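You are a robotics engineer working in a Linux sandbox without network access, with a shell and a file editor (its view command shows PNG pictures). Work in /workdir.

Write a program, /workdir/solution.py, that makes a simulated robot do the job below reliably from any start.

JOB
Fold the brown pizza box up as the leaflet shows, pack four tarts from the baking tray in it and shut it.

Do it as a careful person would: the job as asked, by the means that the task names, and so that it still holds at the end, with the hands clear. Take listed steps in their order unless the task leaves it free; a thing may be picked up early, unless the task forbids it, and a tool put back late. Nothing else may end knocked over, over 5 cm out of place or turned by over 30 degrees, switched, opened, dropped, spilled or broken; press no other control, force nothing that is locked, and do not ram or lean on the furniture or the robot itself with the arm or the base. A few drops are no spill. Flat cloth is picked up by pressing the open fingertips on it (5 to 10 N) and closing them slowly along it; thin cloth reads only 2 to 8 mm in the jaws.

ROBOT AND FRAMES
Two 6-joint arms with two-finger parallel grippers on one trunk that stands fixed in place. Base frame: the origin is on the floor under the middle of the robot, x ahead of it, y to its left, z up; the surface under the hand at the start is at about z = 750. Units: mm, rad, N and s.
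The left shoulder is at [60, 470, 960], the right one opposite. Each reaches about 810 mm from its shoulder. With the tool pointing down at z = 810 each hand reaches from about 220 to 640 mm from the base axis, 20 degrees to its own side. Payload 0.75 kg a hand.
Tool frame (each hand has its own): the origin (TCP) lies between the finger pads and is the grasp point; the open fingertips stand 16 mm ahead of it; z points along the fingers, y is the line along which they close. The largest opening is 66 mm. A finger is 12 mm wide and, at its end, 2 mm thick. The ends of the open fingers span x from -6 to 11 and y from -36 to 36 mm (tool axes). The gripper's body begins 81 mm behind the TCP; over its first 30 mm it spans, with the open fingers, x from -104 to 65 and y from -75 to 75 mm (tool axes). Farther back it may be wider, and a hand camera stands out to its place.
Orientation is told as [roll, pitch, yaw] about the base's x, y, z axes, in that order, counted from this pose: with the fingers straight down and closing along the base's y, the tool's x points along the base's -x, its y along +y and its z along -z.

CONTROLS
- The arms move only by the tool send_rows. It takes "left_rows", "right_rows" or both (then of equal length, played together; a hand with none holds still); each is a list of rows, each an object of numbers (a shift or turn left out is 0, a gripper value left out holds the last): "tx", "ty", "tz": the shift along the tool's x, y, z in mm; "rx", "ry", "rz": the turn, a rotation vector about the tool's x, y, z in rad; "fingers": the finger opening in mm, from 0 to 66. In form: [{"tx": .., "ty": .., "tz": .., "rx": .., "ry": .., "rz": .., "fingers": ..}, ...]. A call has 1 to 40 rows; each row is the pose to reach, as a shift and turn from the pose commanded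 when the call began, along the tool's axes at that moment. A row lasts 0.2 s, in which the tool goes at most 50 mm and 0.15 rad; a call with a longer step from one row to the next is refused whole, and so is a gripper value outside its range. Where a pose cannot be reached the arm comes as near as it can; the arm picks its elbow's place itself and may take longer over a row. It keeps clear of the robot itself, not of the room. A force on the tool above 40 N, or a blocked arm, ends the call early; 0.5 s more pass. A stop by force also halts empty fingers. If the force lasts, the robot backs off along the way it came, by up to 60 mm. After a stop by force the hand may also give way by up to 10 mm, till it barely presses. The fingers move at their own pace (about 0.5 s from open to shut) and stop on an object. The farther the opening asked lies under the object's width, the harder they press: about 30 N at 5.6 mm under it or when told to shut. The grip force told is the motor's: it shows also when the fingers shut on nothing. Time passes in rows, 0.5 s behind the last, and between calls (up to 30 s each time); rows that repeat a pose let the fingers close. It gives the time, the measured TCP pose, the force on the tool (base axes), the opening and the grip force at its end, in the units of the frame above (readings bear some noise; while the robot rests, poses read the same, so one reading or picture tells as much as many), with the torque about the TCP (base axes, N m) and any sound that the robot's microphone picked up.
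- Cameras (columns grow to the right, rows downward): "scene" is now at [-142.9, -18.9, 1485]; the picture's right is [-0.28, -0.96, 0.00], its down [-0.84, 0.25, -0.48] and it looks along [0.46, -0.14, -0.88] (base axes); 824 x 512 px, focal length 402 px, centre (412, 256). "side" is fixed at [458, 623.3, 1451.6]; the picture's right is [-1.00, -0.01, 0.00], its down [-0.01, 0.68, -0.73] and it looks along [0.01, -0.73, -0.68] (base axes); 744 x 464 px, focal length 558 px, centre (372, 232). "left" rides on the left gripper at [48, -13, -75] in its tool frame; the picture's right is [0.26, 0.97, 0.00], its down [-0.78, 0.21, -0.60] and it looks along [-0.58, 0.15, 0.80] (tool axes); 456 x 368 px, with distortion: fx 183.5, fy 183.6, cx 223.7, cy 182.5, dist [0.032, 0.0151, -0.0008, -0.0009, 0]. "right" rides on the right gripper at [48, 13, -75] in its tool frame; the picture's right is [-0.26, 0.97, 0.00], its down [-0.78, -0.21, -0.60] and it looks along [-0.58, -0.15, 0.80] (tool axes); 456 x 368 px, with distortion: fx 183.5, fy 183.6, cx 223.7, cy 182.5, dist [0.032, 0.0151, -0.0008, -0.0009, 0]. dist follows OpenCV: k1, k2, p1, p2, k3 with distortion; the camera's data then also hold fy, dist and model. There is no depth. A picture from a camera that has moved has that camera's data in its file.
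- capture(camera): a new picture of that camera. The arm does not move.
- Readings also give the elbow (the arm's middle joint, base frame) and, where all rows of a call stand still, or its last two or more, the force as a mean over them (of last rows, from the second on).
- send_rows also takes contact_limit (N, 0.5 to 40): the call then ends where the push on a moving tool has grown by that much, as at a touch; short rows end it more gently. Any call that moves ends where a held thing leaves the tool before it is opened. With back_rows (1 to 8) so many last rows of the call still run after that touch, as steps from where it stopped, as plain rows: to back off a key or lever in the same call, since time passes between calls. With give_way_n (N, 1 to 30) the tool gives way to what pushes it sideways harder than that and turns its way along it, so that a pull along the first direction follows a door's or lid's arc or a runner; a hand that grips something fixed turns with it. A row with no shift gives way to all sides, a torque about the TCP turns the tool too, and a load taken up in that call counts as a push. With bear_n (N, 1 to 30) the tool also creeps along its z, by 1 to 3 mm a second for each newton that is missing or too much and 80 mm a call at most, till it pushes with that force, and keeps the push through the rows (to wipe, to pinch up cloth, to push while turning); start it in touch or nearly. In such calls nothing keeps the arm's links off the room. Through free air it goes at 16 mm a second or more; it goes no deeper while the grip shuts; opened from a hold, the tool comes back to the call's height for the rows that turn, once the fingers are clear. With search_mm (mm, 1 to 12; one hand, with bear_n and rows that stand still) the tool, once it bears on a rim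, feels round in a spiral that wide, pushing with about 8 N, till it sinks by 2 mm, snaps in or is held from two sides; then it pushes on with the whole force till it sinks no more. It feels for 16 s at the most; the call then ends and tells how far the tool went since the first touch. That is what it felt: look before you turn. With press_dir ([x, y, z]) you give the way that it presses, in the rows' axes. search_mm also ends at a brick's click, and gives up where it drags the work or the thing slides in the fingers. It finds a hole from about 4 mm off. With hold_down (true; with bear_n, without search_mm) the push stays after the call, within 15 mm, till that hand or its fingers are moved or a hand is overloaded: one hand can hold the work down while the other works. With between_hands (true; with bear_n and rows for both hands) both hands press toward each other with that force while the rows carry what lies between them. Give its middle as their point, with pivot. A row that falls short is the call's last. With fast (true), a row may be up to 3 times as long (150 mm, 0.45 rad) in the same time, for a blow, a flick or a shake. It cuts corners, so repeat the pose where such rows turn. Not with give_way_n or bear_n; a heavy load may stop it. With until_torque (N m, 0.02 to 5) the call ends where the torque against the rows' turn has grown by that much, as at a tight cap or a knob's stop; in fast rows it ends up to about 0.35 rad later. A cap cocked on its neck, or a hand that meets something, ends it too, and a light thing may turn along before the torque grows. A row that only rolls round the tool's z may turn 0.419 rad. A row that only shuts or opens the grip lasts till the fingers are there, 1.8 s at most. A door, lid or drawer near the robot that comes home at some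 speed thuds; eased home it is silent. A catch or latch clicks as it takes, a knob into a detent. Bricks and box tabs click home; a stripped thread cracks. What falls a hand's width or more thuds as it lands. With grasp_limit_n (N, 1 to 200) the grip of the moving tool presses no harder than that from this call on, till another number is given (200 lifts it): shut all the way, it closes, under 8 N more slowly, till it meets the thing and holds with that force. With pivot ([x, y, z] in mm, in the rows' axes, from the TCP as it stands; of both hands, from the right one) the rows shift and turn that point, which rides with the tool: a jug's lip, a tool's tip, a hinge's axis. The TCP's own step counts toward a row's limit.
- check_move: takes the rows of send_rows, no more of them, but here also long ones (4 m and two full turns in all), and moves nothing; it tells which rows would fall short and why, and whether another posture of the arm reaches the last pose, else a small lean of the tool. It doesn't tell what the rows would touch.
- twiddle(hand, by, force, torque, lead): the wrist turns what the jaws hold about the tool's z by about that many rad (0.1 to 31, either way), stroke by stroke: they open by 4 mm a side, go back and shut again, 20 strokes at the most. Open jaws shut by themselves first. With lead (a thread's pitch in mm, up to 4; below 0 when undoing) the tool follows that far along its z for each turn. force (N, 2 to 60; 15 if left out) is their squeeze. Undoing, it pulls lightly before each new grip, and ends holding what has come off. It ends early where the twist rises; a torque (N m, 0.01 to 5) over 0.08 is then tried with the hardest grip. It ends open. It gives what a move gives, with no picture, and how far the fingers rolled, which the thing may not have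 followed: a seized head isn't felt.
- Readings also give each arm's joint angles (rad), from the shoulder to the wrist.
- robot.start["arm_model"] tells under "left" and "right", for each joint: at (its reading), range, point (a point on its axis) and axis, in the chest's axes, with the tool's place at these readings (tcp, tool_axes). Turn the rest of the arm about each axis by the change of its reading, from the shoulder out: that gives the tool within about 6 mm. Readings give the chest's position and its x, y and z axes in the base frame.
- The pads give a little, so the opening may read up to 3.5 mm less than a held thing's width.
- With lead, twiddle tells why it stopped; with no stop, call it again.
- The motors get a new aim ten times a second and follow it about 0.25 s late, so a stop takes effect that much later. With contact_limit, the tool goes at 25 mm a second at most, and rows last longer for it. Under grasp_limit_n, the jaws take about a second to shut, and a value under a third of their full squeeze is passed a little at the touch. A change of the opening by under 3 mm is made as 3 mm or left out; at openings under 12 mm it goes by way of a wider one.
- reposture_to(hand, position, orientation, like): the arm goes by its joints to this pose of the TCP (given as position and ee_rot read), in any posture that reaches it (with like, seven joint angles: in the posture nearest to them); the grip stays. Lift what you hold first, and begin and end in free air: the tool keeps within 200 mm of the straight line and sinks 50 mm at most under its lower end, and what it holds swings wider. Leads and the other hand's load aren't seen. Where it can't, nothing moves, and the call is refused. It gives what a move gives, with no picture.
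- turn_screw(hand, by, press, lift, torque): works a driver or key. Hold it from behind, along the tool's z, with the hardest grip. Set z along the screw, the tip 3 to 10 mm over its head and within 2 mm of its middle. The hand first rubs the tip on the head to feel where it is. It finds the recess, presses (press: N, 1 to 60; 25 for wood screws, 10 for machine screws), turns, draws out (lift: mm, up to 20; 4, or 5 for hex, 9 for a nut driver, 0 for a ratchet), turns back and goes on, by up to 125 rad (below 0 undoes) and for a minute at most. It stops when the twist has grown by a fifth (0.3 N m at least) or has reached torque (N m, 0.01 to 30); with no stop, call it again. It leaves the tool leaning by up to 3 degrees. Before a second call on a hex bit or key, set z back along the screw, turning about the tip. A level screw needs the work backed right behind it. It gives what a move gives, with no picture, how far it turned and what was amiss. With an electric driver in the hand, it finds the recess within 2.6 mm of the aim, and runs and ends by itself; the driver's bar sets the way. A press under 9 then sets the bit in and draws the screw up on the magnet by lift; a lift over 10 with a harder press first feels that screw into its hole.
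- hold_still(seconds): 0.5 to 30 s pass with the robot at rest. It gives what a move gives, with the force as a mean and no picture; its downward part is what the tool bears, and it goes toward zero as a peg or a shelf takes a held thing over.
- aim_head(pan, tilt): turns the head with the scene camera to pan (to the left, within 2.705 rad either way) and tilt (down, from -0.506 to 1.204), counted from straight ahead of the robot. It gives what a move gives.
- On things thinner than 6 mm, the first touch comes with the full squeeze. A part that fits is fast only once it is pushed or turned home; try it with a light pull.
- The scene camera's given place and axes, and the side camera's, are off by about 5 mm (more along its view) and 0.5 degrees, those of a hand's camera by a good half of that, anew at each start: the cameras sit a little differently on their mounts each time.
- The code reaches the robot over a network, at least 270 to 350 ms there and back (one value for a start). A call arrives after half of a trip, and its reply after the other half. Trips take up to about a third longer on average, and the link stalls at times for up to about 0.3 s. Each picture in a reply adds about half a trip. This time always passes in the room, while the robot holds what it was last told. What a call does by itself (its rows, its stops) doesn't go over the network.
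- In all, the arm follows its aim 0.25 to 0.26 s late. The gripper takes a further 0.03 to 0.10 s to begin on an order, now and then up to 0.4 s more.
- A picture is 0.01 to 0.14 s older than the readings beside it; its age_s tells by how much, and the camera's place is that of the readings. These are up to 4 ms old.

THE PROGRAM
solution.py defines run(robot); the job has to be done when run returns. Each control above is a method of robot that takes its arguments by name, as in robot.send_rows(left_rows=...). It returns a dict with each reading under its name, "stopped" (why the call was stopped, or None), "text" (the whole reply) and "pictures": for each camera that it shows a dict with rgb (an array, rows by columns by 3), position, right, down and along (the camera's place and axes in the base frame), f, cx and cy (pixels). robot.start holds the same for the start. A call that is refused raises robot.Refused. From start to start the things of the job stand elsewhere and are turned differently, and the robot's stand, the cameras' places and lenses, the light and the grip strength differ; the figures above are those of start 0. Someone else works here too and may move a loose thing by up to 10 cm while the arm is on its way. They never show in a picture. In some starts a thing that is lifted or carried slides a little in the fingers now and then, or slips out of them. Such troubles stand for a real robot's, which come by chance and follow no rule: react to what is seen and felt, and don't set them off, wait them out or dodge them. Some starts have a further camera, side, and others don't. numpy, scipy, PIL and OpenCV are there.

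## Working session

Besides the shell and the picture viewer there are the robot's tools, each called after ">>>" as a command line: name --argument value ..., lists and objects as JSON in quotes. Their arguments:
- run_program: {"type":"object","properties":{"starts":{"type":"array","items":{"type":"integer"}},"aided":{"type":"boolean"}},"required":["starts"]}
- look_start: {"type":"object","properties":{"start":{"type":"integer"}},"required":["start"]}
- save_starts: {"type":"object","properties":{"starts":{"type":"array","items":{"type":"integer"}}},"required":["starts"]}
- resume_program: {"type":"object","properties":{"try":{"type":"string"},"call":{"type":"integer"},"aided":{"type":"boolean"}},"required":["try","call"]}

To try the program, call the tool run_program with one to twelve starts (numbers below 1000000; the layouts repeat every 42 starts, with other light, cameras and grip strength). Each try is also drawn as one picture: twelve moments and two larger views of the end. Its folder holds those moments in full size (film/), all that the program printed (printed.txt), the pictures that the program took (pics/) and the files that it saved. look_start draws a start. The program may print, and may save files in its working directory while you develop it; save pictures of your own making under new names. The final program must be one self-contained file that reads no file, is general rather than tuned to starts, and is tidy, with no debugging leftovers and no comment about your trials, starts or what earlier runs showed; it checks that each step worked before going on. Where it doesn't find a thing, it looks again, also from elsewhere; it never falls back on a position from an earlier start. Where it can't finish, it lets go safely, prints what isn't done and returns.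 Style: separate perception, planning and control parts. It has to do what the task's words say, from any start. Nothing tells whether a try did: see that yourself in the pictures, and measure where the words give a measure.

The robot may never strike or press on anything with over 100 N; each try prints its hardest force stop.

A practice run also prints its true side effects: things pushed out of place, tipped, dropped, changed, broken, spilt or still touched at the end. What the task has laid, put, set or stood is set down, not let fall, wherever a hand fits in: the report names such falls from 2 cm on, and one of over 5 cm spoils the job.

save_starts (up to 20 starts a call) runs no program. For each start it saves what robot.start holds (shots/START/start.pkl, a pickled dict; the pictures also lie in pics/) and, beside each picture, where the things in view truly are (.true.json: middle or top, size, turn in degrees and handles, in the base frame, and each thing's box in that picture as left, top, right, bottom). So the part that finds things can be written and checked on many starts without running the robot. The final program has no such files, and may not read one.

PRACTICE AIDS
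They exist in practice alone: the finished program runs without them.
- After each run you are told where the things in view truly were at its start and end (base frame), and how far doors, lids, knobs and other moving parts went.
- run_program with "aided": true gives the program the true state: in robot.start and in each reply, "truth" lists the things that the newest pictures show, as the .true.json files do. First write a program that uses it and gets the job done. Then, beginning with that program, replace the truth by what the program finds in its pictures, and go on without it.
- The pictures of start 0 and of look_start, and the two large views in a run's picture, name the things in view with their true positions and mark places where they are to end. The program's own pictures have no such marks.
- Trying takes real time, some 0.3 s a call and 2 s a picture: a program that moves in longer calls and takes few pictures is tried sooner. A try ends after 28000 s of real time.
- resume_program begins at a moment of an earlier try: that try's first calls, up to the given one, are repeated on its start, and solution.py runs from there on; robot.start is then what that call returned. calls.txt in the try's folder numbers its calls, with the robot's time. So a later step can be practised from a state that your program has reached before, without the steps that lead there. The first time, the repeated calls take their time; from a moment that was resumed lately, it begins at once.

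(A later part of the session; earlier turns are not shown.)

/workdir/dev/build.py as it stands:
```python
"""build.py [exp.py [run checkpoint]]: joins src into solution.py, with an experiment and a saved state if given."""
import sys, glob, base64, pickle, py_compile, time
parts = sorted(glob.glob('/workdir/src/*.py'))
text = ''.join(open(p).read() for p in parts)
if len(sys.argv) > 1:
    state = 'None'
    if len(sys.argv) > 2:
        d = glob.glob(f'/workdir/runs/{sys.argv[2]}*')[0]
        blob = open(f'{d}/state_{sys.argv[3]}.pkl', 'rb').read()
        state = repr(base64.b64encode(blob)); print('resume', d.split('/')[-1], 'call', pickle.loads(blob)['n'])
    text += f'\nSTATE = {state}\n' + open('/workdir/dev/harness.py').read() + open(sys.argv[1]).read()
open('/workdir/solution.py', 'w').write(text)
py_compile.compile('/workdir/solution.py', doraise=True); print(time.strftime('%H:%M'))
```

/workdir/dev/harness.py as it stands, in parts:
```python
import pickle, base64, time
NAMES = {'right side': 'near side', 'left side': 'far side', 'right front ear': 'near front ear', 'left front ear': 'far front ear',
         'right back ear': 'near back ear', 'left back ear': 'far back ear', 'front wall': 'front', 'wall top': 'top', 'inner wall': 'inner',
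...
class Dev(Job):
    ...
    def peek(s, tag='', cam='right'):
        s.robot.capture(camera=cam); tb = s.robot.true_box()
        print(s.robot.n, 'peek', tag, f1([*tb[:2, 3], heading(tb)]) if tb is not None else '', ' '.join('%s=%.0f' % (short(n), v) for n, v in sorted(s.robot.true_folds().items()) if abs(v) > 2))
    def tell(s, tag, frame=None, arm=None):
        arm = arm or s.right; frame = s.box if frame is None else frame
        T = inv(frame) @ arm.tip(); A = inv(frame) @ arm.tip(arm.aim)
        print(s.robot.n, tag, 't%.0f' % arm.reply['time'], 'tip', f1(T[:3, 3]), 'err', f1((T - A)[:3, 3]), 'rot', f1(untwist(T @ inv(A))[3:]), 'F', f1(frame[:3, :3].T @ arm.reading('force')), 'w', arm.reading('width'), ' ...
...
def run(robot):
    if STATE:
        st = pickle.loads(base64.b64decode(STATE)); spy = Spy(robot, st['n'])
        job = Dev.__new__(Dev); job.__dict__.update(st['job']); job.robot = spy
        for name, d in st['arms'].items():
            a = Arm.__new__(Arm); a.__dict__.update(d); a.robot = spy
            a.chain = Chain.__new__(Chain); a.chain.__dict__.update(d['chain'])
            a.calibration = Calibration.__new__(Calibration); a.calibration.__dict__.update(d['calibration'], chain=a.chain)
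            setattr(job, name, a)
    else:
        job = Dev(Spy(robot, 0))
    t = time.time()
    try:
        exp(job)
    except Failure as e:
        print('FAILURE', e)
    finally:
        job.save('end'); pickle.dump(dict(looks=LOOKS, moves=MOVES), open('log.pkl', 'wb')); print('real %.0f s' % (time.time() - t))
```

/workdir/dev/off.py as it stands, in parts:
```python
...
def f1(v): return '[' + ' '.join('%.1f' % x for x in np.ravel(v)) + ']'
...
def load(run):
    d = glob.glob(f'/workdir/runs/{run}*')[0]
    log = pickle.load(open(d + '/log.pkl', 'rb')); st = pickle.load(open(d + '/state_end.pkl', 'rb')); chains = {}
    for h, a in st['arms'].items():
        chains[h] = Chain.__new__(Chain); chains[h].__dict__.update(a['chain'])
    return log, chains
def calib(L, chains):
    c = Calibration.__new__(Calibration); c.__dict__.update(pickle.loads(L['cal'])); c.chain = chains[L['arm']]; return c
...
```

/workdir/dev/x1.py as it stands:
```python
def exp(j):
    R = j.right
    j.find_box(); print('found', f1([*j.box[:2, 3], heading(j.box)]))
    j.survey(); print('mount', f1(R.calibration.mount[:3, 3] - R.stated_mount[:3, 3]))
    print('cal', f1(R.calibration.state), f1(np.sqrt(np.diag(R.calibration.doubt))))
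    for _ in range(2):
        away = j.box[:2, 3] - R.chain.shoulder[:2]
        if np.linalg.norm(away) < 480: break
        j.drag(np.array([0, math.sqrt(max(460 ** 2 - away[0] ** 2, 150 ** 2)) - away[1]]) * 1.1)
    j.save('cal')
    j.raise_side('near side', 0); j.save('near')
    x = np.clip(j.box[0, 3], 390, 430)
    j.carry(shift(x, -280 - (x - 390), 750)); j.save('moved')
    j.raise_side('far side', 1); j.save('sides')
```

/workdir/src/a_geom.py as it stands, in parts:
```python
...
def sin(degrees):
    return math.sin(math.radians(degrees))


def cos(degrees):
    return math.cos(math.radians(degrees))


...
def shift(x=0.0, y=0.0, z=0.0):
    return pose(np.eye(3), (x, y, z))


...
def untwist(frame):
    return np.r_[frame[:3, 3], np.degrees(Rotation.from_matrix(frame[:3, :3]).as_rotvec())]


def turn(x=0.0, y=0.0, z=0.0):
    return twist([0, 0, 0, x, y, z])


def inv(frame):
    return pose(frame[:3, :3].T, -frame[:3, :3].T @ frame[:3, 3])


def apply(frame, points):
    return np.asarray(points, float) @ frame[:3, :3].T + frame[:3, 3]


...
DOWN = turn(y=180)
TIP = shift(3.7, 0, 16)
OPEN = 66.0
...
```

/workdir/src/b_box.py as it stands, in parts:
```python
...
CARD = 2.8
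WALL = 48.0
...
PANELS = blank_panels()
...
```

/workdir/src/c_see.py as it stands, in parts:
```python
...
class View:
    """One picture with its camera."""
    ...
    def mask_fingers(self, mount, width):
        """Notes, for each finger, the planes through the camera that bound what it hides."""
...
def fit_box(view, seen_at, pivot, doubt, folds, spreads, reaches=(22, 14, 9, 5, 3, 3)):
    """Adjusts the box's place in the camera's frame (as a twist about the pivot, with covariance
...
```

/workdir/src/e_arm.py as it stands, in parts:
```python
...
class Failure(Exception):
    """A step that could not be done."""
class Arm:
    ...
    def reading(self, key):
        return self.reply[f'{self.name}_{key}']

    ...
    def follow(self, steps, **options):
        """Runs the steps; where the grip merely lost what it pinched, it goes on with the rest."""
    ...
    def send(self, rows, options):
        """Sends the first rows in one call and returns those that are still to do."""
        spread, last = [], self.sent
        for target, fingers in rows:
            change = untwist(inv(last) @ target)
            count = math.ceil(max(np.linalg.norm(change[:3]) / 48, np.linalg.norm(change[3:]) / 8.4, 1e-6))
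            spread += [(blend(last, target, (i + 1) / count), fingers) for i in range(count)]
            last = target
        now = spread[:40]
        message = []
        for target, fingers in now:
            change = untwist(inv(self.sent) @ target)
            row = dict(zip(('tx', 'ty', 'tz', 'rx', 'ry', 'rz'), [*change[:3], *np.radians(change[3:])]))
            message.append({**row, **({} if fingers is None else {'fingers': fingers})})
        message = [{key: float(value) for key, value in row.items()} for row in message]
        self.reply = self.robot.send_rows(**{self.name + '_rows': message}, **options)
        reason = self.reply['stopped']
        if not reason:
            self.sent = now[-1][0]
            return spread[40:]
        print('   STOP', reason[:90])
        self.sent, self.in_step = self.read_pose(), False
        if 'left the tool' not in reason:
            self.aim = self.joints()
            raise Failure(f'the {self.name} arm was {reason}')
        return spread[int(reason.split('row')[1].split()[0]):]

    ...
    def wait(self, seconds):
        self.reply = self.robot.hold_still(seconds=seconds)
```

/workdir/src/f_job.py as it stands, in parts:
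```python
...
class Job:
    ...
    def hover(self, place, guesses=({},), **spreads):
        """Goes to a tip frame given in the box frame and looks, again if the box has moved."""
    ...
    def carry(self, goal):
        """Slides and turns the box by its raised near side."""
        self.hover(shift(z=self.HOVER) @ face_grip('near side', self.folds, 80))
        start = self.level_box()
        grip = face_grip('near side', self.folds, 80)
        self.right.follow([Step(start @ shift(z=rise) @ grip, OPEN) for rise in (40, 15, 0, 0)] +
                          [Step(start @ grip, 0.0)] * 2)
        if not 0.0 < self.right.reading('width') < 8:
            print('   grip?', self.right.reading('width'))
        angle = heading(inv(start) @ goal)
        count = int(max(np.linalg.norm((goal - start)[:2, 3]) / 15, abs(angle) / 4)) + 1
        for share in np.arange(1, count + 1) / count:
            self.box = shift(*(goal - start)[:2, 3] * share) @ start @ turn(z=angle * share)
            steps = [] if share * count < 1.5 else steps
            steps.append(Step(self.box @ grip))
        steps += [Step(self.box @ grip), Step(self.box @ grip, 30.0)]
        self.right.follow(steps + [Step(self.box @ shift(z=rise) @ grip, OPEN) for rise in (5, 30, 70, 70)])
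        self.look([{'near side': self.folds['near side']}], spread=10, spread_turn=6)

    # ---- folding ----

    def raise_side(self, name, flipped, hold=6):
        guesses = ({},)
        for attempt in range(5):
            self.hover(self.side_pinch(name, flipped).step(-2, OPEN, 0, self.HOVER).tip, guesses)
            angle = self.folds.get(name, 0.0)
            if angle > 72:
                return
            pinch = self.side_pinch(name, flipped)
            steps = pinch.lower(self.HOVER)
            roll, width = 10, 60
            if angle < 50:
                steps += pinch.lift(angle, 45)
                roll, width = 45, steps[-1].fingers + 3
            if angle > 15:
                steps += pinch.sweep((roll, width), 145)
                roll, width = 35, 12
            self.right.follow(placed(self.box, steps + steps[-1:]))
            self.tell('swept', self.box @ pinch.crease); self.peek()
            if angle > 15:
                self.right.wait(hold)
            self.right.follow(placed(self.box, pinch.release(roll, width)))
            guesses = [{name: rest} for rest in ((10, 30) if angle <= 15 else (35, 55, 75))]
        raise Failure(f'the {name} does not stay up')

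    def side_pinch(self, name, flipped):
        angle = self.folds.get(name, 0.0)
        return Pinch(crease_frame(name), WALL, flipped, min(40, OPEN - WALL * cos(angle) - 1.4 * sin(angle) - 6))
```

```bash
cd /workdir && head -12 runs/012_start0/printed.txt; tail -5 runs/012_start2/calls.txt | cut -c1-400; ls runs/012_start0/pics runs/012_start2/pics | tr '\n' ' '; python3 - <<'EOF'
exec(open('/workdir/dev/off.py').read())
log, ch = load('012_start2')
for m in log['moves'][-3:]: print(m['n'], m['force'], m['torque'], f1(1000*(m['joints']-m['aim'])), m['ok'], f1(m['joints']))
EOF
```

```text
found [438.0 -156.0 -23.0]
3 look 144/21 box [440.2 -157.9 750.2 -23.6] tilt [0.1 -0.0] true [438.0 -149.0 -24.0] 
5 look 198/15 box [445.0 -153.6 750.2 -23.3] tilt [0.2 0.0] true [438.0 -149.0 -24.0] 
7 look 159/2 box [446.0 -156.9 750.0 -24.1] tilt [0.2 -0.0] true [438.0 -149.0 -24.0] 
9 look 110/10 box [449.2 -156.0 751.1 -24.8] tilt [-0.1 -0.2] true [438.0 -149.0 -24.0] 
mount [0.4 0.7 2.0]
cal [0.7 0.1 -0.3 -4.2 -2.0 1.2 1.3 0.3 2.1 -0.2 -0.4 0.6 448.9 -156.5 750.4 -24.7] [0.4 0.3 0.4 0.2 0.2 1.7 0.9 1.0 1.4 0.2 0.3 1.7 2.7 3.1 1.3 0.6]
11 look 95/3 box [449.4 -156.0 750.1 -24.8] tilt [-0.0 -0.0] true [438.0 -149.0 -24.0] 
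13 look 111/2 box [448.5 -223.2 749.9 -23.8] tilt [-0.0 -0.1] true [439.0 -216.0 -23.0] 
saved cal 13
15 look 94/1 box [449.0 -222.2 750.7 -23.7] tilt [-0.0 0.0] true [439.0 -216.0 -23.0] 
16 swept t36 tip [-1.2 8.6 21.9] err [-1.2 1.6 -1.3] rot [0.4 0.5 0.0] F [-6.1 4.5 14.8] w 51.6 g 0.1
26 56.2 s send_rows
27 56.5 s capture
28 58.9 s send_rows
29 59.2 s capture
30 61.6 s send_rows
runs/012_start0/pics: 000_left.json 000_left.png 000_right.json 000_right.png 000_scene.json 000_scene.png 000_side.json 000_side.png 003_right.json 003_right.png 006_right.json 006_right.png 008_right.json 008_right.png 011_right.json 011_right.png 013_right.json 013_right.png 016_right.json 016_right.png 018_right.json 018_right.png 021_right.json 021_right.png 024_right.json 024_right.png 027_right.json 027_right.png 030_right.json 030_right.png 033_right.json 033_right.png 036_right.json 036_right.png 039_right.json 039_right.png 044_right.json 044_right.png 047_right.json 047_right.png 051_right.json 051_right.png 053_right.json 053_right.png 056_right.json 056_right.png 059_right.json 059_right.png 062_right.json 062_right.png 065_right.json 065_right.png 068_right.json 068_right.png 071_right.json 071_right.png 074_right.json 074_right.png 077_right.json 077_right.png 080_right.json 080_right.png  runs/012_start2/pics: 000_left.json 000_left.png 000_right.json 000_right.png 000_scene.json 000_scene.png 000_side.json 000_side.png 003_right.json 003_right.png 006_right.json 006_right.png 009_right.json 009_right.png 011_right.json 011_right.png 014_right.json 014_right.png 017_right.json 017_right.png 021_right.json 021_right.png 027_right.json 027_right.png 030_right.json 030_right.png 034_right.json 034_right.png 036_right.json 036_right.png 25 [3.0, 0.4, 8.0] [-0.15, -0.21, -0.07] [-7.3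 3.4 -0.7 -20.1 -2.5 7.5] True [1.0 0.5 1.8 -0.2 0.8 -0.0]
26 [0.4, 0.3, -2.6] [0.02, -0.11, -0.01] [-3.8 1.5 -1.9 -4.7 4.7 7.9] True [0.7 -0.0 2.3 -0.1 0.8 -0.7]
28 [-3.6, -1.5, 1.0] [0.04, -0.06, 0.0] [-5.8 0.6 6.9 6.3 -4.5 -0.6] True [0.4 0.6 1.4 0.1 1.2 -1.1]
```

```bash
cd /workdir && python3 dev/mont.py v/m.png 3 1.2 runs/012_start0/pics/0{53,56,59,21,24,27}_right.png; cat dev/mont.py | head -20
```

```text
import sys
from PIL import Image, ImageDraw
# mont.py out cols scale file[:x0,y0,x1,y1][:r] ...
out,cols,sc=sys.argv[1],int(sys.argv[2]),float(sys.argv[3])
ims=[]
for a in sys.argv[4:]:
    p=a.split(':'); im=Image.open(p[0]).convert('RGB')
    for q in p[1:]:
        if q=='r': im=im.rotate(180)
        elif q=='g': im=im.point(lambda v:int(255*(v/255)**0.6))
        else: im=im.crop(tuple(map(int,q.split(','))))
    im=im.resize((int(im.width*sc),int(im.height*sc)),Image.LANCZOS)
    ImageDraw.Draw(im).text((3,3),p[0].split('/')[-1][:-4],fill=(255,255,0))
    ims.append(im)
w=max(i.width for i in ims); h=max(i.height for i in ims)
M=Image.new('RGB',(w*cols,h*((len(ims)+cols-1)//cols)))
for i,im in enumerate(ims): M.paste(im,(w*(i%cols),h*(i//cols)))
M.save(out)
```

View /workdir/v/m.png

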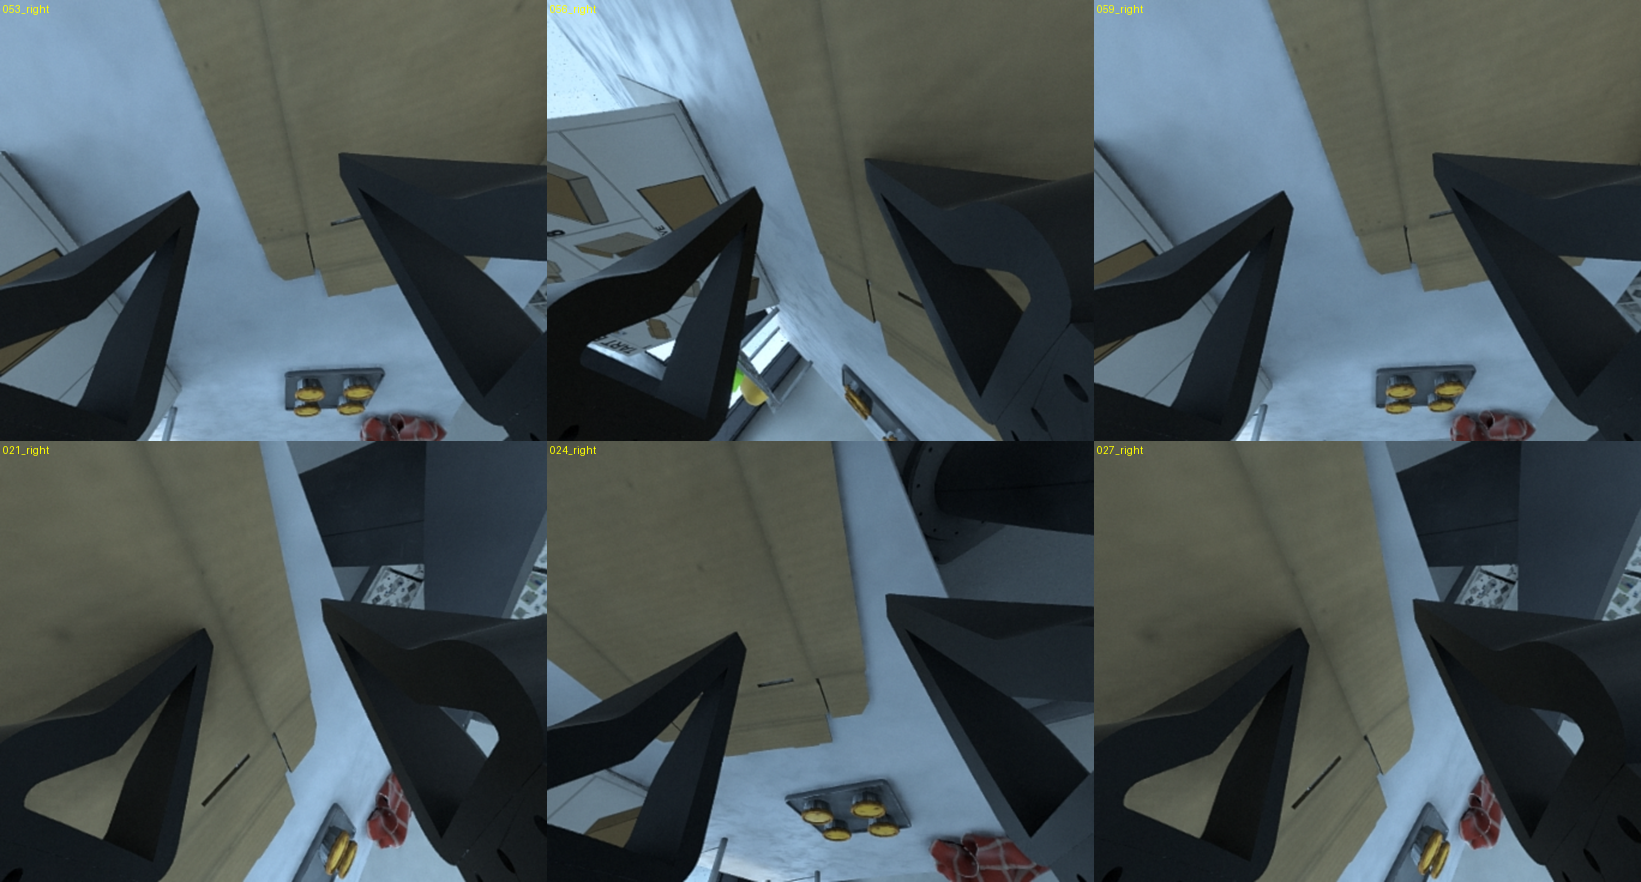

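View /workdir/runs/012_start2/film.png

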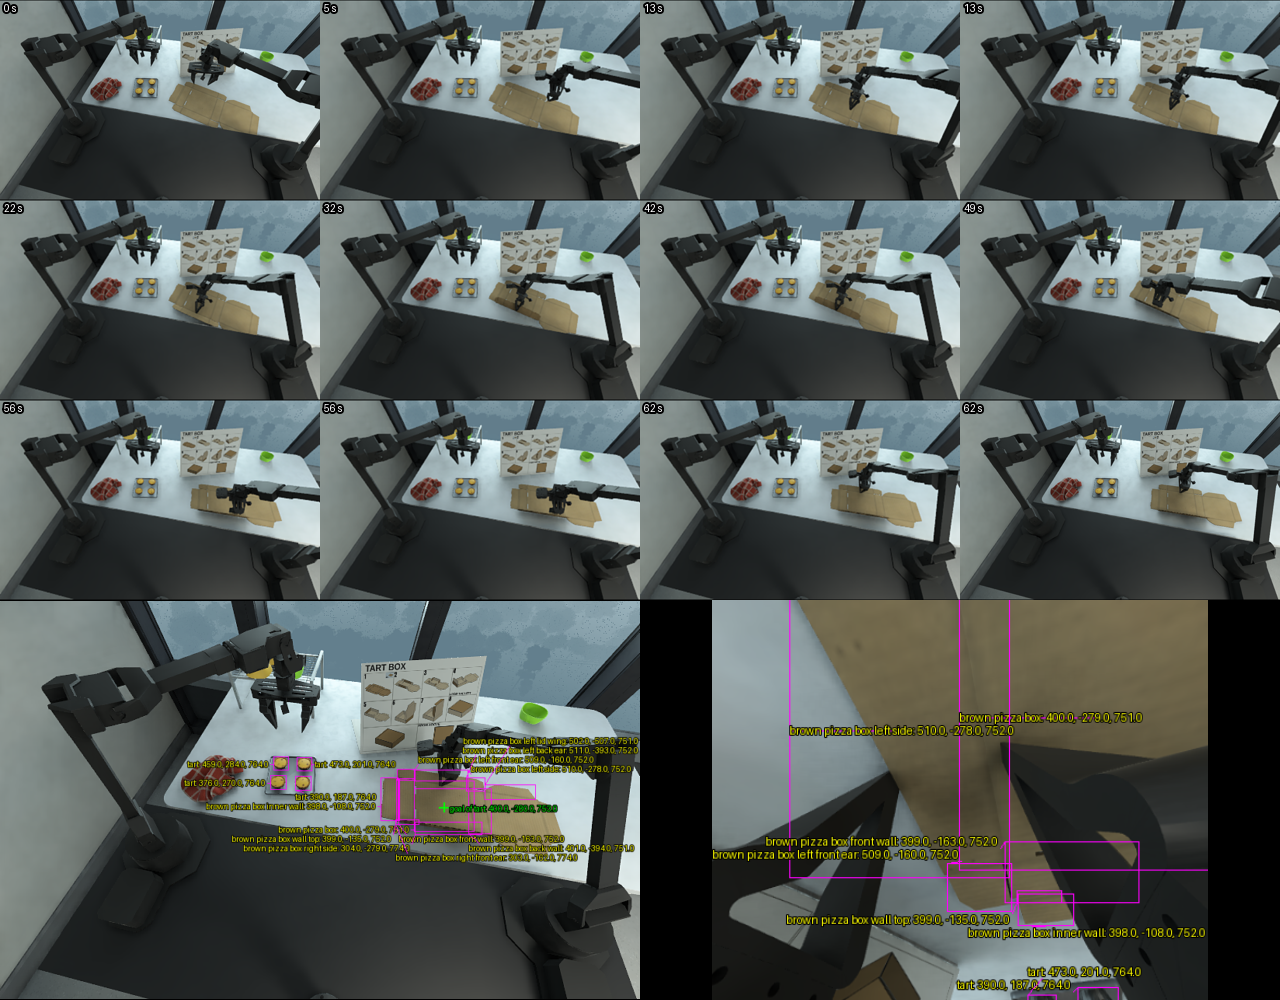

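```bash
cd /workdir && grep -l grasp_limit dev/e*.py; cat runs/012_start0/pics/056_right.json | cut -c1-700; python3 - <<'EOF'
exec(open('/workdir/dev/off.py').read())
log, ch = load('012_start0')
def pic(n):
    d = json.load(open(f'/workdir/runs/012_start0/pics/{n:03d}_right.json')); d['rgb'] = np.array(Image.open(f'/workdir/runs/012_start0/pics/{n:03d}_right.png').convert('RGB')); return d
for call, n, w, ns in ((16, 21, 51.6, 0), (21, 27, 49.8, 8), (44, 56, 48.6, 72), (49, 62, 49.5, 72), (54, 68, 49.5, 72), (59, 74, 49, 72)):
    M = [m for m in log['moves'] if m['n'] == call][0]
    L = [l for l in log['looks'] if l['n'] > call][0]; P = [l for l in log['looks'] if l['n'] < call][-1]
    c = calib(L, ch); v = View(pic(n)); v.mask_fingers(c.mount, w)
    tool = c.tool(M['joints']); box = L['after'][0]
    doubt = np.diag(np.square([6, 6, 6, 2, 2, 2]))
    f = fit_box(v, inv(tool @ c.mount) @ box, inv(c.mount), doubt, L['after'][1], {})
    true_tool = box @ inv(c.mount @ f.seen_at)
    d = inv(box) @ true_tool @ TIP; e = inv(box) @ tool @ TIP
    print(call, f.matched, f.missed, 'dpos', f1((d - e)[:3, 3]), 'drot(box axes)', f1(untwist(d @ inv(e))[3:]), 'sd', f1(np.sqrt(np.diag(np.linalg.inv(f.information + np.linalg.inv(doubt))))), M['force'])
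EOF
```

```text
dev/e6.py
{"position": [448.9, -368.4, 827.6], "right": [-0.6606, 0.2995, -0.6885], "down": [-0.2172, 0.8016, 0.557], "along": [0.7186, 0.5175, -0.4645], "f": 183.5, "cx": 223.7, "cy": 182.5, "fy": 183.6, "dist": [0.032, 0.0151, -0.0008, -0.0009, 0], "model": "radial", "age_s": 0.022}
16 70 1 dpos [2.8 -1.0 -0.5] drot(box axes) [0.1 0.5 0.2] sd [3.0 0.6 4.1 0.6 1.2 0.2] [-6.6, -3.8, 14.8]
21 70 0 dpos [4.9 0.6 -1.0] drot(box axes) [0.0 0.4 -0.0] sd [2.9 0.5 3.9 0.6 1.2 0.2] [-5.6, -3.3, 14.9]
44 71 1 dpos [-1.2 -1.0 1.2] drot(box axes) [-0.2 -0.6 0.3] sd [3.1 1.0 4.0 0.5 1.3 0.3] [0.7, 0.1, 10.8]
49 72 0 dpos [-0.6 -1.4 1.4] drot(box axes) [-0.1 -0.5 0.2] sd [3.1 1.0 4.0 0.5 1.2 0.3] [0.9, -0.4, 13.3]
54 71 1 dpos [-1.1 -2.0 1.6] drot(box axes) [-0.2 -0.8 0.3] sd [3.1 1.0 4.1 0.5 1.3 0.3] [0.1, 0.2, 12.9]
59 71 1 dpos [-1.5 -1.9 1.4] drot(box axes) [-0.2 -0.7 0.6] sd [3.1 1.0 4.0 0.5 1.2 0.3] [-1.6, -2.1, 14.3]
```

```bash
cd /workdir && cat > src/d_plan.py <<'EOF'


# ==========================================================================
# Planning
# ==========================================================================

# A tip frame, the opening, the downward force and how far along the tool's y that force acts.
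Step = namedtuple('Step', 'tip fingers press lever', defaults=(None, 0.0, 0.0))
PRESS = 9.0


def placed(frame, steps):
    return [step._replace(tip=frame @ step.tip) for step in steps]


def crease_frame(name):
    """A panel's crease in the flat blank's coordinates, with y toward the panel."""
    panel = PANELS[name]
    return shift(*panel.crease) @ turn(z=math.degrees(math.atan2(panel.axis[1], panel.axis[0])))


def face_grip(name, angle, depth=16.0):
    """The tip frame that holds a wall by its faces from above when the wall stands at this angle."""
    return crease_frame(name) @ shift(z=CARD / 2) @ turn(x=angle - 90) @ shift(z=WALL - depth) @ DOWN


class Pinch:
    """Steps for folding a flap whose parent panel lies on the table: the inner fingertip presses on
    the parent, inset from the crease, while the outer one works the flap.  The crease frame lies
    on the table with y toward the flap."""
    GAP = 7.0

    def __init__(self, crease, length, flipped, angle):
        self.crease, self.length, self.angle = crease, length, angle
        self.inset = min(40, OPEN - length * cos(min(angle, 90)) - CARD / 2 * sin(angle) - self.GAP)
        self.flip = turn(z=180 * flipped)
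        self.sign = -1 if flipped else 1

    def step(self, roll, width, press=PRESS, rise=0.0, inset=None):
        tilt = width * sin(roll) + CARD
        height = CARD - min(tilt, 0) + 2 * sin(max(roll, 0)) + rise
        anchor = shift(0, -(self.inset if inset is None else inset), height)
        tip = self.crease @ anchor @ turn(x=roll) @ shift(0, width / 2) @ DOWN @ self.flip
        return Step(tip, width, press, -self.sign * width / 2 * np.clip(tilt, -1, 1))

    def above(self, height):
        return self.step(0, OPEN, 0, height).tip

    def start(self):
        """Lifts a flat flap's edge.  The outer tip slides up to the edge along the table; then the
        fingers close step by step while the hand rolls onto the inner tip, so that one of the steps
        comes when both tips are down and nips the edge."""
        steps = [self.step(-5, OPEN, 0, rise) for rise in (35, 12, 4)]
        steps += [self.step(-5, OPEN, 5, inset=self.inset + slide) for slide in (0, 0, 5, 10, 15, 15)]
        inset, width = self.inset + 15, OPEN
        for roll in np.linspace(-4, 0, int((OPEN - self.length - 5) / 3)):
            steps += [self.step(roll, width, inset=inset), self.step(roll, width - 3, inset=inset - 3)]
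            inset, width = inset - 3, width - 3
        steps += [self.step(roll, width - 3 * (roll > 20), inset=inset - 3 * (roll > 20))
                  for roll in (1, 4, 9, 15, 22, 29, 36, 42, 42)]
        return steps + [self.step(roll, OPEN if rise > 5 else width, 0, rise, inset)
                        for roll, rise in ((42, 3), (36, 12), (29, 35), (22, 60))]

    def fold(self, goal):
        """Scoops up a flap that already gapes and sweeps it round the crease; ends holding it."""
        steps = [self.step(0, OPEN, 0, rise) for rise in (40, 14, 5)] + [self.step(0, OPEN)] * 2
        now = 0, OPEN - self.GAP
        if self.angle < 50:
            depth = self.length * sin(self.angle)
            for roll in [0, 0] + list(np.linspace(3, 45, 8)):
                rise = min(depth + self.inset * sin(roll), 0.75 * self.length)
                now = roll, math.sqrt(self.length ** 2 - rise ** 2) + self.inset * cos(roll) - 0.095 * depth - 3
                steps.append(self.step(*now))
        radius = min(0.6 * self.length, 0.62 * self.inset)

        def on_arc(at):
            x, z = self.inset + radius * cos(at) + CARD / 2 * sin(at), radius * sin(at) - CARD * cos(at)
            return math.degrees(math.atan2(z, x)), math.hypot(x, z)

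        path = list(np.linspace(now, on_arc(115), 8)[1:]) + [on_arc(at) for at in np.linspace(115, goal, 6)[1:]]
        self.last = path[-1]
        return steps + [self.step(*place) for place in path + path[-1:]]

    def release(self):
        roll, width = self.last
        widths = np.linspace(width, OPEN, 5)
        return [self.step(roll, widths[1], 5), self.step(roll, widths[2], 2), self.step(roll - 5, widths[3], 0, 3),
                self.step(roll - 12, OPEN, 0, 10), self.step(roll - 19, OPEN, 0, 35), self.step(roll - 26, OPEN, 0, 60)]


def rest_after(angle):
    """Where a crease comes to rest after it was held at this angle."""
    return 0.64 * angle - 6.5
EOF
python3 - <<'EOF'
import re
p='/workdir/src/f_job.py'; s=open(p).read()
s=s[:s.index('    # ---- folding ----')]+'''    # ---- folding ----

    def crease(self, name, length, flipped, least, goal, along=0.0):
        """Folds a flap that lies on the table till it rests at the least angle or more."""
        def pinch():
            return Pinch(crease_frame(name) @ shift(along), length, flipped, max(self.folds.get(name, 0.0), 0.0))

        guesses = ({},)
        for _ in range(8):
            self.hover(pinch().above(self.HOVER), guesses)
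            plan = pinch()
            if plan.angle >= least:
                return
            if plan.angle < 7:
                self.right.follow(placed(self.box, plan.start()))
                guesses = [{name: rest} for rest in (4, 20)]
                continue
            self.right.follow(placed(self.box, plan.fold(goal if plan.inset > 25 else 130)))
            self.tell('swept', self.box @ plan.crease); self.peek()
            if plan.inset > 25:
                self.right.wait(6)
                goal = min(goal + 8, 178)
            self.right.follow(placed(self.box, plan.release()))
            guesses = [{name: rest} for rest in ((75, 90, 105) if plan.inset > 25 else (30, 50, 70))]
        raise Failure(f'the {name} does not stay up')
'''
s=s.replace("face_grip('near side', self.folds, 80)","face_grip('near side', 85)")
open(p,'w').write(s)
p='/workdir/dev/x1.py'; s=open(p).read()
s=s.replace("j.raise_side('near side', 0)","j.crease('near side', WALL, 0, 84, 150)").replace("j.raise_side('far side', 1)","j.crease('far side', WALL, 1, 84, 150)")
open(p,'w').write(s)
p='/workdir/src/e_arm.py'; s=open(p).read()
s=s.replace("print('   STOP', reason[:90])","print('   STOP', reason[:90], self.reading('force'))")
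open(p,'w').write(s)
EOF
python3 dev/build.py dev/x1.py && for s in 0 7; do python3 dev/dry.py $s | grep -v -e peek -e 'look' | tail -4; done
```

```text
18:03
saved sides 50
saved end 50
real 1 s
sim time 110.20000000000064
saved sides 48
saved end 48
real 1 s
sim time 104.10000000000058
```

```bash
cd /workdir && python3 - <<'EOF'
p='/workdir/dev/harness.py'; s=open(p).read()
s=s.replace("import pickle, base64, time\n","import pickle, base64, time, builtins, traceback\n_out = open('out.txt', 'w') if not globals().get('DRY') else None\ndef print(*a):\n    builtins.print(*a, file=_out, flush=True)\n",1)
s=s.replace("""        print('FAILURE', e)
""","""        print('FAILURE', e); builtins.print('FAILURE', e)
    except Exception as e:
        print(traceback.format_exc()); builtins.print('CRASH', e)
""")
open(p,'w').write(s)
p='/workdir/dev/dry.py'; s=open(p).read()
s=s.replace("g = {};","g = {'DRY': 1};")
open(p,'w').write(s)
EOF
python3 dev/build.py dev/x1.py && python3 dev/dry.py 0 | tail -2
```

```text
18:03
real 1 s
sim time 110.20000000000064
```

>>> run_program --starts '[0,2,5]' --aided true

```text
start 0: the program ran to its end; ended at 104 s after 37 calls; force stops 0; side effects: none; picture: runs/013_start0/film.png
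truly, at the start (base frame, mm): brown pizza box middle [438.0, -149.0, 751.0], turned 156.0 degrees; tart middle [501.0, 224.0, 764.0], turned 87.0 degrees; brown pizza box inside top [438.0, -150.0, 753.0], turned 156.0 degrees; tart middle [564.0, 124.0, 764.0], turned 37.0 degrees; tart middle [583.0, 206.0, 764.0], turned 137.0 degrees; tart middle [482.0, 143.0, 764.0], turned -13.0 degrees; baking tray middle [532.0, 174.0, 754.0], turned -13.0 degrees; brown pizza box right front ear middle [385.0, 3.0, 751.0], turned to -0.0 degrees (shut 90.0, open 0.0); brown pizza box right side middle [337.0, -104.0, 751.0], turned to 0.0 degrees (shut 90.0, open 0.0); red towel middle [416.0, 440.0, 771.0], its own corners [[446.0, 491.0, 751.0], [460.0, 377.0, 751.0], [414.0, 402.0, 787.0], [389.0, 546.0, 751.0]], 27% lying open; brown pizza box right back ear middle [291.0, -209.0, 751.0], turned to 0.0 degrees (shut 90.0, open 0.0); brown pizza box inner wall middle [508.0, 7.0, 751.0], turned to 0.0 degrees (shut 90.0, open 0.0); brown pizza box wall top middle [497.0, -18.0, 751.0], turned to -0.0 degrees (shut 90.0, open 0.0); brown pizza box front wall middle [486.0, -43.0, 751.0], turned to -0.0 degrees (shut 90.0, open 0.0); brown pizza box back wall middle [391.0, -255.0, 751.0], turned to -0.0 degrees (shut 90.0, open 0.0); brown pizza box right lid wing middle [253.0, -317.0, 751.0], turned to 0.0 degrees (shut 90.0, open 0.0)
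truly, at the end (base frame, mm): brown pizza box middle [491.0, -235.0, 751.0], turned 151.0 degrees; tart middle [501.0, 224.0, 764.0], turned 87.0 degrees; brown pizza box inside top [491.0, -237.0, 753.0], turned 151.0 degrees; tart middle [564.0, 124.0, 764.0], turned 37.0 degrees; tart middle [583.0, 206.0, 764.0], turned 137.0 degrees; tart middle [482.0, 143.0, 764.0], turned -13.0 degrees; brown pizza box right side middle [395.0, -182.0, 752.0], turned to 0.5 degrees (shut 90.0, open 0.0); brown pizza box right front ear middle [452.0, -79.0, 752.0], turned to 0.5 degrees (shut 90.0, open 0.0); brown pizza box right back ear middle [339.0, -283.0, 752.0], turned to 0.5 degrees (shut 90.0, open 0.0); brown pizza box front wall middle [548.0, -134.0, 752.0], turned to 0.2 degrees (shut 90.0, open 0.0); brown pizza box back wall middle [435.0, -337.0, 751.0], turned to 0.0 degrees (shut 90.0, open 0.0); brown pizza box wall top middle [561.0, -110.0, 752.0], turned to -0.0 degrees (shut 90.0, open 0.0); brown pizza box inner wall middle [574.0, -87.0, 752.0], turned to -0.0 degrees (shut 90.0, open 0.0); brown pizza box left side middle [588.0, -289.0, 752.0], turned to 0.2 degrees (shut 90.0, open 0.0); brown pizza box right lid wing middle [292.0, -387.0, 752.0], turned to 0.3 degrees (shut 90.0, open 0.0); brown pizza box left front ear middle [645.0, -186.0, 752.0], turned to 0.2 degrees (shut 90.0, open 0.0)
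truly, parts that move: brown pizza box right front ear turns from 90 (shut) to 0 (open) degrees: -0 at the start, -0 to 0.5 on the way, 0.5 at the end; brown pizza box right side turns from 90 (shut) to 0 (open) degrees: 0 at the start, 0 to 0.5 on the way, 0.5 at the end; brown pizza box right back ear turns from 90 (shut) to 0 (open) degrees: 0 at the start, 0 to 0.5 on the way, 0.5 at the end; brown pizza box inner wall turns from 90 (shut) to 0 (open) degrees: 0 at the start, 0 to 0 on the way, -0 at the end; brown pizza box wall top turns from 90 (shut) to 0 (open) degrees: -0 at the start, -0 to -0 on the way, -0 at the end; brown pizza box front wall turns from 90 (shut) to 0 (open) degrees: -0 at the start, -0 to 0.2 on the way, 0.2 at the end; brown pizza box back wall turns from 90 (shut) to 0 (open) degrees: -0 at the start, -0 to -0 on the way, 0 at the end; brown pizza box right lid wing turns from 90 (shut) to 0 (open) degrees: 0 at the start, 0 to 0.3 on the way, 0.3 at the end
FAILURE the near side does not stay up

start 2: the program ran to its end; ended at 24 s after 10 calls; force stops 1, the hardest at 40 N; side effects: none; picture: runs/013_start2/film.png
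truly, at the start (base frame, mm): brown pizza box middle [375.0, -146.0, 751.0], turned 164.0 degrees; tart middle [459.0, 284.0, 764.0], turned 160.0 degrees; brown pizza box inside top [374.0, -148.0, 753.0], turned 164.0 degrees; tart middle [390.0, 187.0, 764.0], turned 10.0 degrees; tart middle [376.0, 270.0, 764.0], turned 110.0 degrees; tart middle [473.0, 201.0, 764.0], turned 60.0 degrees; brown pizza box right side middle [268.0, -115.0, 751.0], turned to 0.0 degrees (shut 90.0, open 0.0); brown pizza box front wall middle [407.0, -35.0, 751.0], turned to -0.0 degrees (shut 90.0, open 0.0); brown pizza box right front ear middle [301.0, -2.0, 751.0], turned to -0.0 degrees (shut 90.0, open 0.0); brown pizza box wall top middle [415.0, -9.0, 751.0], turned to -0.0 degrees (shut 90.0, open 0.0); brown pizza box inner wall middle [422.0, 17.0, 751.0], turned to 0.0 degrees (shut 90.0, open 0.0); brown pizza box back wall middle [342.0, -257.0, 751.0], turned to -0.0 degrees (shut 90.0, open 0.0); brown pizza box left side middle [481.0, -177.0, 751.0], turned to 0.0 degrees (shut 90.0, open 0.0); brown pizza box right back ear middle [236.0, -226.0, 751.0], turned to 0.0 degrees (shut 90.0, open 0.0); brown pizza box left front ear middle [514.0, -64.0, 751.0], turned to -0.0 degrees (shut 90.0, open 0.0); baking tray middle [424.0, 236.0, 754.0], turned 10.0 degrees
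truly, at the end (base frame, mm): brown pizza box middle [378.0, -146.0, 751.0], turned 163.0 degrees; tart middle [459.0, 284.0, 764.0], turned 160.0 degrees; brown pizza box inside top [377.0, -148.0, 753.0], turned 163.0 degrees; tart middle [390.0, 187.0, 764.0], turned 10.0 degrees; tart middle [376.0, 270.0, 764.0], turned 110.0 degrees; tart middle [473.0, 201.0, 764.0], turned 60.0 degrees; brown pizza box right side middle [272.0, -114.0, 752.0], turned to 0.1 degrees (shut 90.0, open 0.0); brown pizza box right front ear middle [305.0, -2.0, 752.0], turned to 0.1 degrees (shut 90.0, open 0.0); brown pizza box right back ear middle [239.0, -225.0, 752.0], turned to 0.3 degrees (shut 90.0, open 0.0); brown pizza box front wall middle [411.0, -35.0, 752.0], turned to 0.2 degrees (shut 90.0, open 0.0); brown pizza box back wall middle [344.0, -257.0, 752.0], turned to 0.1 degrees (shut 90.0, open 0.0); brown pizza box wall top middle [419.0, -9.0, 752.0], turned to -0.0 degrees (shut 90.0, open 0.0); brown pizza box inner wall middle [426.0, 17.0, 752.0], turned to -0.0 degrees (shut 90.0, open 0.0); brown pizza box left side middle [484.0, -178.0, 751.0], turned to -0.0 degrees (shut 90.0, open 0.0); brown pizza box left front ear middle [517.0, -65.0, 752.0], turned to 0.1 degrees (shut 90.0, open 0.0); brown pizza box right lid wing middle [215.0, -337.0, 752.0], turned to 0.0 degrees (shut 90.0, open 0.0)
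truly, parts that move: brown pizza box right side turns from 90 (shut) to 0 (open) degrees: 0 at the start, 0 to 0.1 on the way, 0.1 at the end; brown pizza box front wall turns from 90 (shut) to 0 (open) degrees: -0 at the start, -0 to 0.2 on the way, 0.2 at the end; brown pizza box right front ear turns from 90 (shut) to 0 (open) degrees: -0 at the start, -0 to 0.1 on the way, 0.1 at the end; brown pizza box wall top turns from 90 (shut) to 0 (open) degrees: -0 at the start, -0 to -0 on the way, -0 at the end; brown pizza box inner wall turns from 90 (shut) to 0 (open) degrees: 0 at the start, 0 to 0 on the way, -0 at the end; brown pizza box back wall turns from 90 (shut) to 0 (open) degrees: -0 at the start, -0 to 0.1 on the way, 0.1 at the end; brown pizza box left side turns from 90 (shut) to 0 (open) degrees: 0 at the start, 0 to 0 on the way, -0 at the end; brown pizza box right back ear turns from 90 (shut) to 0 (open) degrees: 0 at the start, 0 to 0.3 on the way, 0.3 at the end
FAILURE the right arm was stopped in row 28 (right hand): the force on the tool passed its limit at 40 N (the readings are from after the stop); the commanded pose is now the measured one

start 5: the program ran to its end; ended at 87 s after 31 calls; force stops 0; side effects: none; picture: runs/013_start5/film.png
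truly, at the start (base frame, mm): brown pizza box middle [415.0, -205.0, 751.0], turned 157.0 degrees; tart middle [436.0, 130.0, 764.0], turned -126.0 degrees; brown pizza box inside top [414.0, -206.0, 753.0], turned 157.0 degrees; tart middle [427.0, 47.0, 764.0], turned -176.0 degrees; tart middle [511.0, 38.0, 764.0], turned 84.0 degrees; tart middle [519.0, 122.0, 764.0], turned 134.0 degrees; brown pizza box right side middle [313.0, -161.0, 751.0], turned to -0.0 degrees (shut 90.0, open 0.0); brown pizza box right front ear middle [360.0, -53.0, 751.0], turned to -0.0 degrees (shut 90.0, open 0.0); brown pizza box right back ear middle [268.0, -267.0, 751.0], turned to 0.0 degrees (shut 90.0, open 0.0); brown pizza box front wall middle [461.0, -98.0, 751.0], turned to -0.0 degrees (shut 90.0, open 0.0); brown pizza box back wall middle [369.0, -311.0, 751.0], turned to -0.0 degrees (shut 90.0, open 0.0); baking tray middle [473.0, 84.0, 754.0], turned 84.0 degrees; brown pizza box wall top middle [471.0, -73.0, 751.0], turned to -0.0 degrees (shut 90.0, open 0.0); brown pizza box inner wall middle [482.0, -48.0, 751.0], turned to 0.0 degrees (shut 90.0, open 0.0); brown pizza box left side middle [517.0, -248.0, 751.0], turned to -0.0 degrees (shut 90.0, open 0.0); brown pizza box right lid wing middle [232.0, -376.0, 751.0], turned to 0.0 degrees (shut 90.0, open 0.0)
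truly, at the end (base frame, mm): brown pizza box middle [454.0, -218.0, 751.0], turned 153.0 degrees; tart middle [436.0, 130.0, 764.0], turned -126.0 degrees; brown pizza box inside top [453.0, -220.0, 753.0], turned 153.0 degrees; tart middle [427.0, 47.0, 764.0], turned -176.0 degrees; tart middle [511.0, 38.0, 764.0], turned 84.0 degrees; tart middle [519.0, 122.0, 764.0], turned 134.0 degrees; brown pizza box right side middle [355.0, -167.0, 752.0], turned to 0.2 degrees (shut 90.0, open 0.0); brown pizza box right front ear middle [409.0, -63.0, 752.0], turned to 0.3 degrees (shut 90.0, open 0.0); brown pizza box right back ear middle [303.0, -270.0, 752.0], turned to 0.2 degrees (shut 90.0, open 0.0); brown pizza box front wall middle [507.0, -115.0, 752.0], turned to 0.1 degrees (shut 90.0, open 0.0); brown pizza box back wall middle [401.0, -321.0, 752.0], turned to 0.0 degrees (shut 90.0, open 0.0); brown pizza box wall top middle [519.0, -91.0, 752.0], turned to -0.0 degrees (shut 90.0, open 0.0); brown pizza box inner wall middle [532.0, -67.0, 752.0], turned to -0.0 degrees (shut 90.0, open 0.0); brown pizza box left side middle [552.0, -269.0, 752.0], turned to 0.1 degrees (shut 90.0, open 0.0); brown pizza box right lid wing middle [259.0, -376.0, 752.0], turned to 0.1 degrees (shut 90.0, open 0.0); brown pizza box left front ear middle [606.0, -164.0, 752.0], turned to 0.2 degrees (shut 90.0, open 0.0)
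truly, parts that move: brown pizza box right side turns from 90 (shut) to 0 (open) degrees: -0 at the start, -0 to 0.6 on the way, 0.2 at the end; brown pizza box right front ear turns from 90 (shut) to 0 (open) degrees: -0 at the start, -0 to 0.3 on the way, 0.3 at the end; brown pizza box right back ear turns from 90 (shut) to 0 (open) degrees: 0 at the start, 0 to 0.2 on the way, 0.2 at the end; brown pizza box front wall turns from 90 (shut) to 0 (open) degrees: -0 at the start, -0 to 0.2 on the way, 0.1 at the end; brown pizza box back wall turns from 90 (shut) to 0 (open) degrees: -0 at the start, -0 to -0 on the way, 0 at the end; brown pizza box wall top turns from 90 (shut) to 0 (open) degrees: -0 at the start, -0 to -0 on the way, -0 at the end; brown pizza box inner wall turns from 90 (shut) to 0 (open) degrees: 0 at the start, 0 to 0 on the way, -0 at the end; brown pizza box left side turns from 90 (shut) to 0 (open) degrees: -0 at the start, -0 to 0.1 on the way, 0.1 at the end
FAILURE the near side does not stay up
```

```bash
cd /workdir && cat runs/013_start2/out.txt | tail -4; cat dev/e6.py dev/e7.py | head -50; cat > dev/x2.py <<'EOF'
def exp(j):
    R = j.right
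    P = lambda: Pinch(crease_frame('near side'), 48, 0, 0)
    j.hover(P().above(70))
    p = P(); st = placed(j.box, p.start()); C = j.box @ p.crease
    def tips(tag):
        T = inv(C) @ R.tip(); w = R.reading('width')
        a, b = apply(T, [(0, -p.sign * w / 2, 0), (0, p.sign * w / 2, 0)])
        print(j.robot.n, tag, 'inner', f1(a[1:]), 'outer', f1(b[1:]), 'w', w, 'g', R.reading('grasp_force'), 'F', f1(C[:3, :3].T @ R.reading('force')), 'T', f1(10 * C[:3, :3].T @ R.reading('ft_torque')))
    for a, b in ((0, 5), (5, 9), (9, 11), (11, 13), (13, 15), (15, 17), (17, 18), (18, 19), (19, 20)):
        R.follow(st[a:b]); tips('%d' % b); j.peek()
EOF
python3 dev/build.py dev/x2.py 013_start5 cal
```

```text
   STOP stopped in row 28 (right hand): the force on the tool passed its limit at 40 N (the readin [-0.5, -0.7, 8.3]
FAILURE the right arm was stopped in row 28 (right hand): the force on the tool passed its limit at 40 N (the readings are from after the stop); the commanded pose is now the measured one
saved end 10
real 23 s
def exp(g):
    B = pose(rz(-16), [375, -146, 750])
    R = Hand(g, 'right', [1, 2.8, 0, 1.6, 0.4, -4.6])
    pin = lambda roll, w, x=-74.5, z=3: B @ at(toolR(90, 180, roll), [x, 0, z + max(roll, 0) / 10], (0, -w / 2, 16))
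    def W(th, roll): return (12 + 48 * math.cos(math.radians(th))) * math.cos(math.radians(roll)) + 48 * math.sin(math.radians(th)) * math.sin(math.radians(roll))
    o = dict(opts=dict(grasp_limit_n=9), push=[0, 0, -5], tip=(0, -30, 16), ang=0.06)
    def say(t): R.tell(t, B, (0, -g.last['right_width'] / 2, 16)); print('   ', angles(g.cap('right')))
    R.go(*[(pin(-2, 60), 52)] * 4, (pin(18, 59), 50), **o); say('lift1')
    R.go((pin(18, 66), 66), (pin(18, 66), 66), pin(-2, 66), **o); say('rel1')
    R.go(*[(pin(-2, 59), 50)] * 4, (pin(15, 58), 45), (pin(28, W(48, 28)), 40), **o); say('lift2')
    R.go((pin(28, 66), 66), (pin(28, 66), 66), pin(0, 66), **o); say('rel2')
    R.go(*[(pin(0, 54), 40)] * 4, (pin(15, W(55, 15)), 30), (pin(25, W(75, 25)), 25), (pin(25, W(90, 25)), 28), **o); say('lift3')
    R.go((pin(25, 66), 66), (pin(25, 66), 66), **o); say('rel3')
    g.take(g.r.hold_still(seconds=10)); say('wait')
    R.go((pin(25, 35), 35), (pin(25, 25), 25), (pin(25, 15), 15), (pin(25, 15), 15), **o); say('lift4')
    g.take(g.r.hold_still(seconds=5)); say('wait')
    R.go((pin(25, 50), 50), (pin(25, 50), 50), **o); say('rel4')
    R.go(pin(10, 50, z=70)); say('up')
def exp(g):
    B = pose(rz(-16), [375, -146, 750])
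    R = Hand(g, 'right', [1, 2.8, 0, 1.6, 0.4, -4.6])
    pin = lambda roll, w, x=-74.5, z=3: B @ at(toolR(90, 180, roll), [x, 0, z + max(roll, 0) / 7], (0, -w / 2, 16))
    o = dict(push=[0, 0, -13], tip=(0, -30, 16), ang=0.08)
    def say(t): R.tell(t, B, (0, -g.last['right_width'] / 2, 16)); print('   ', angles(g.cap('right')))
    def W(th, roll): return (12 + 48 * math.cos(math.radians(th))) * math.cos(math.radians(roll)) + 48 * math.sin(math.radians(th)) * math.sin(math.radians(roll))
    R.go(pin(-2.5, 66), *[(pin(-2.5, 62), 55)] * 4, (pin(12, 60), 55), **o); say('lift1')
    R.go((pin(12, 63), 66), (pin(12, 66), 66), pin(0, 66), **o); say('rel1')
    R.go(*[(pin(0, 62), 55)] * 4, (pin(15, 58), 52), (pin(32, 55), 49), **o); say('lift2')
    R.go((pin(32, 60), 66), (pin(32, 66), 66), (pin(32, 66), 66), pin(0, 66), **o); say('rel2')
    R.go(*[(pin(0, 58), 50)] * 4, (pin(15, 54), 47), (pin(32, 49), 43), **o); say('lift3')
    R.go((pin(32, 57), 66), (pin(32, 66), 66), (pin(32, 66), 66), pin(0, 66), **o); say('rel3')
    R.go(pin(0, 66, z=60)); say('up')
resume 013_start5 call 7
18:07
```

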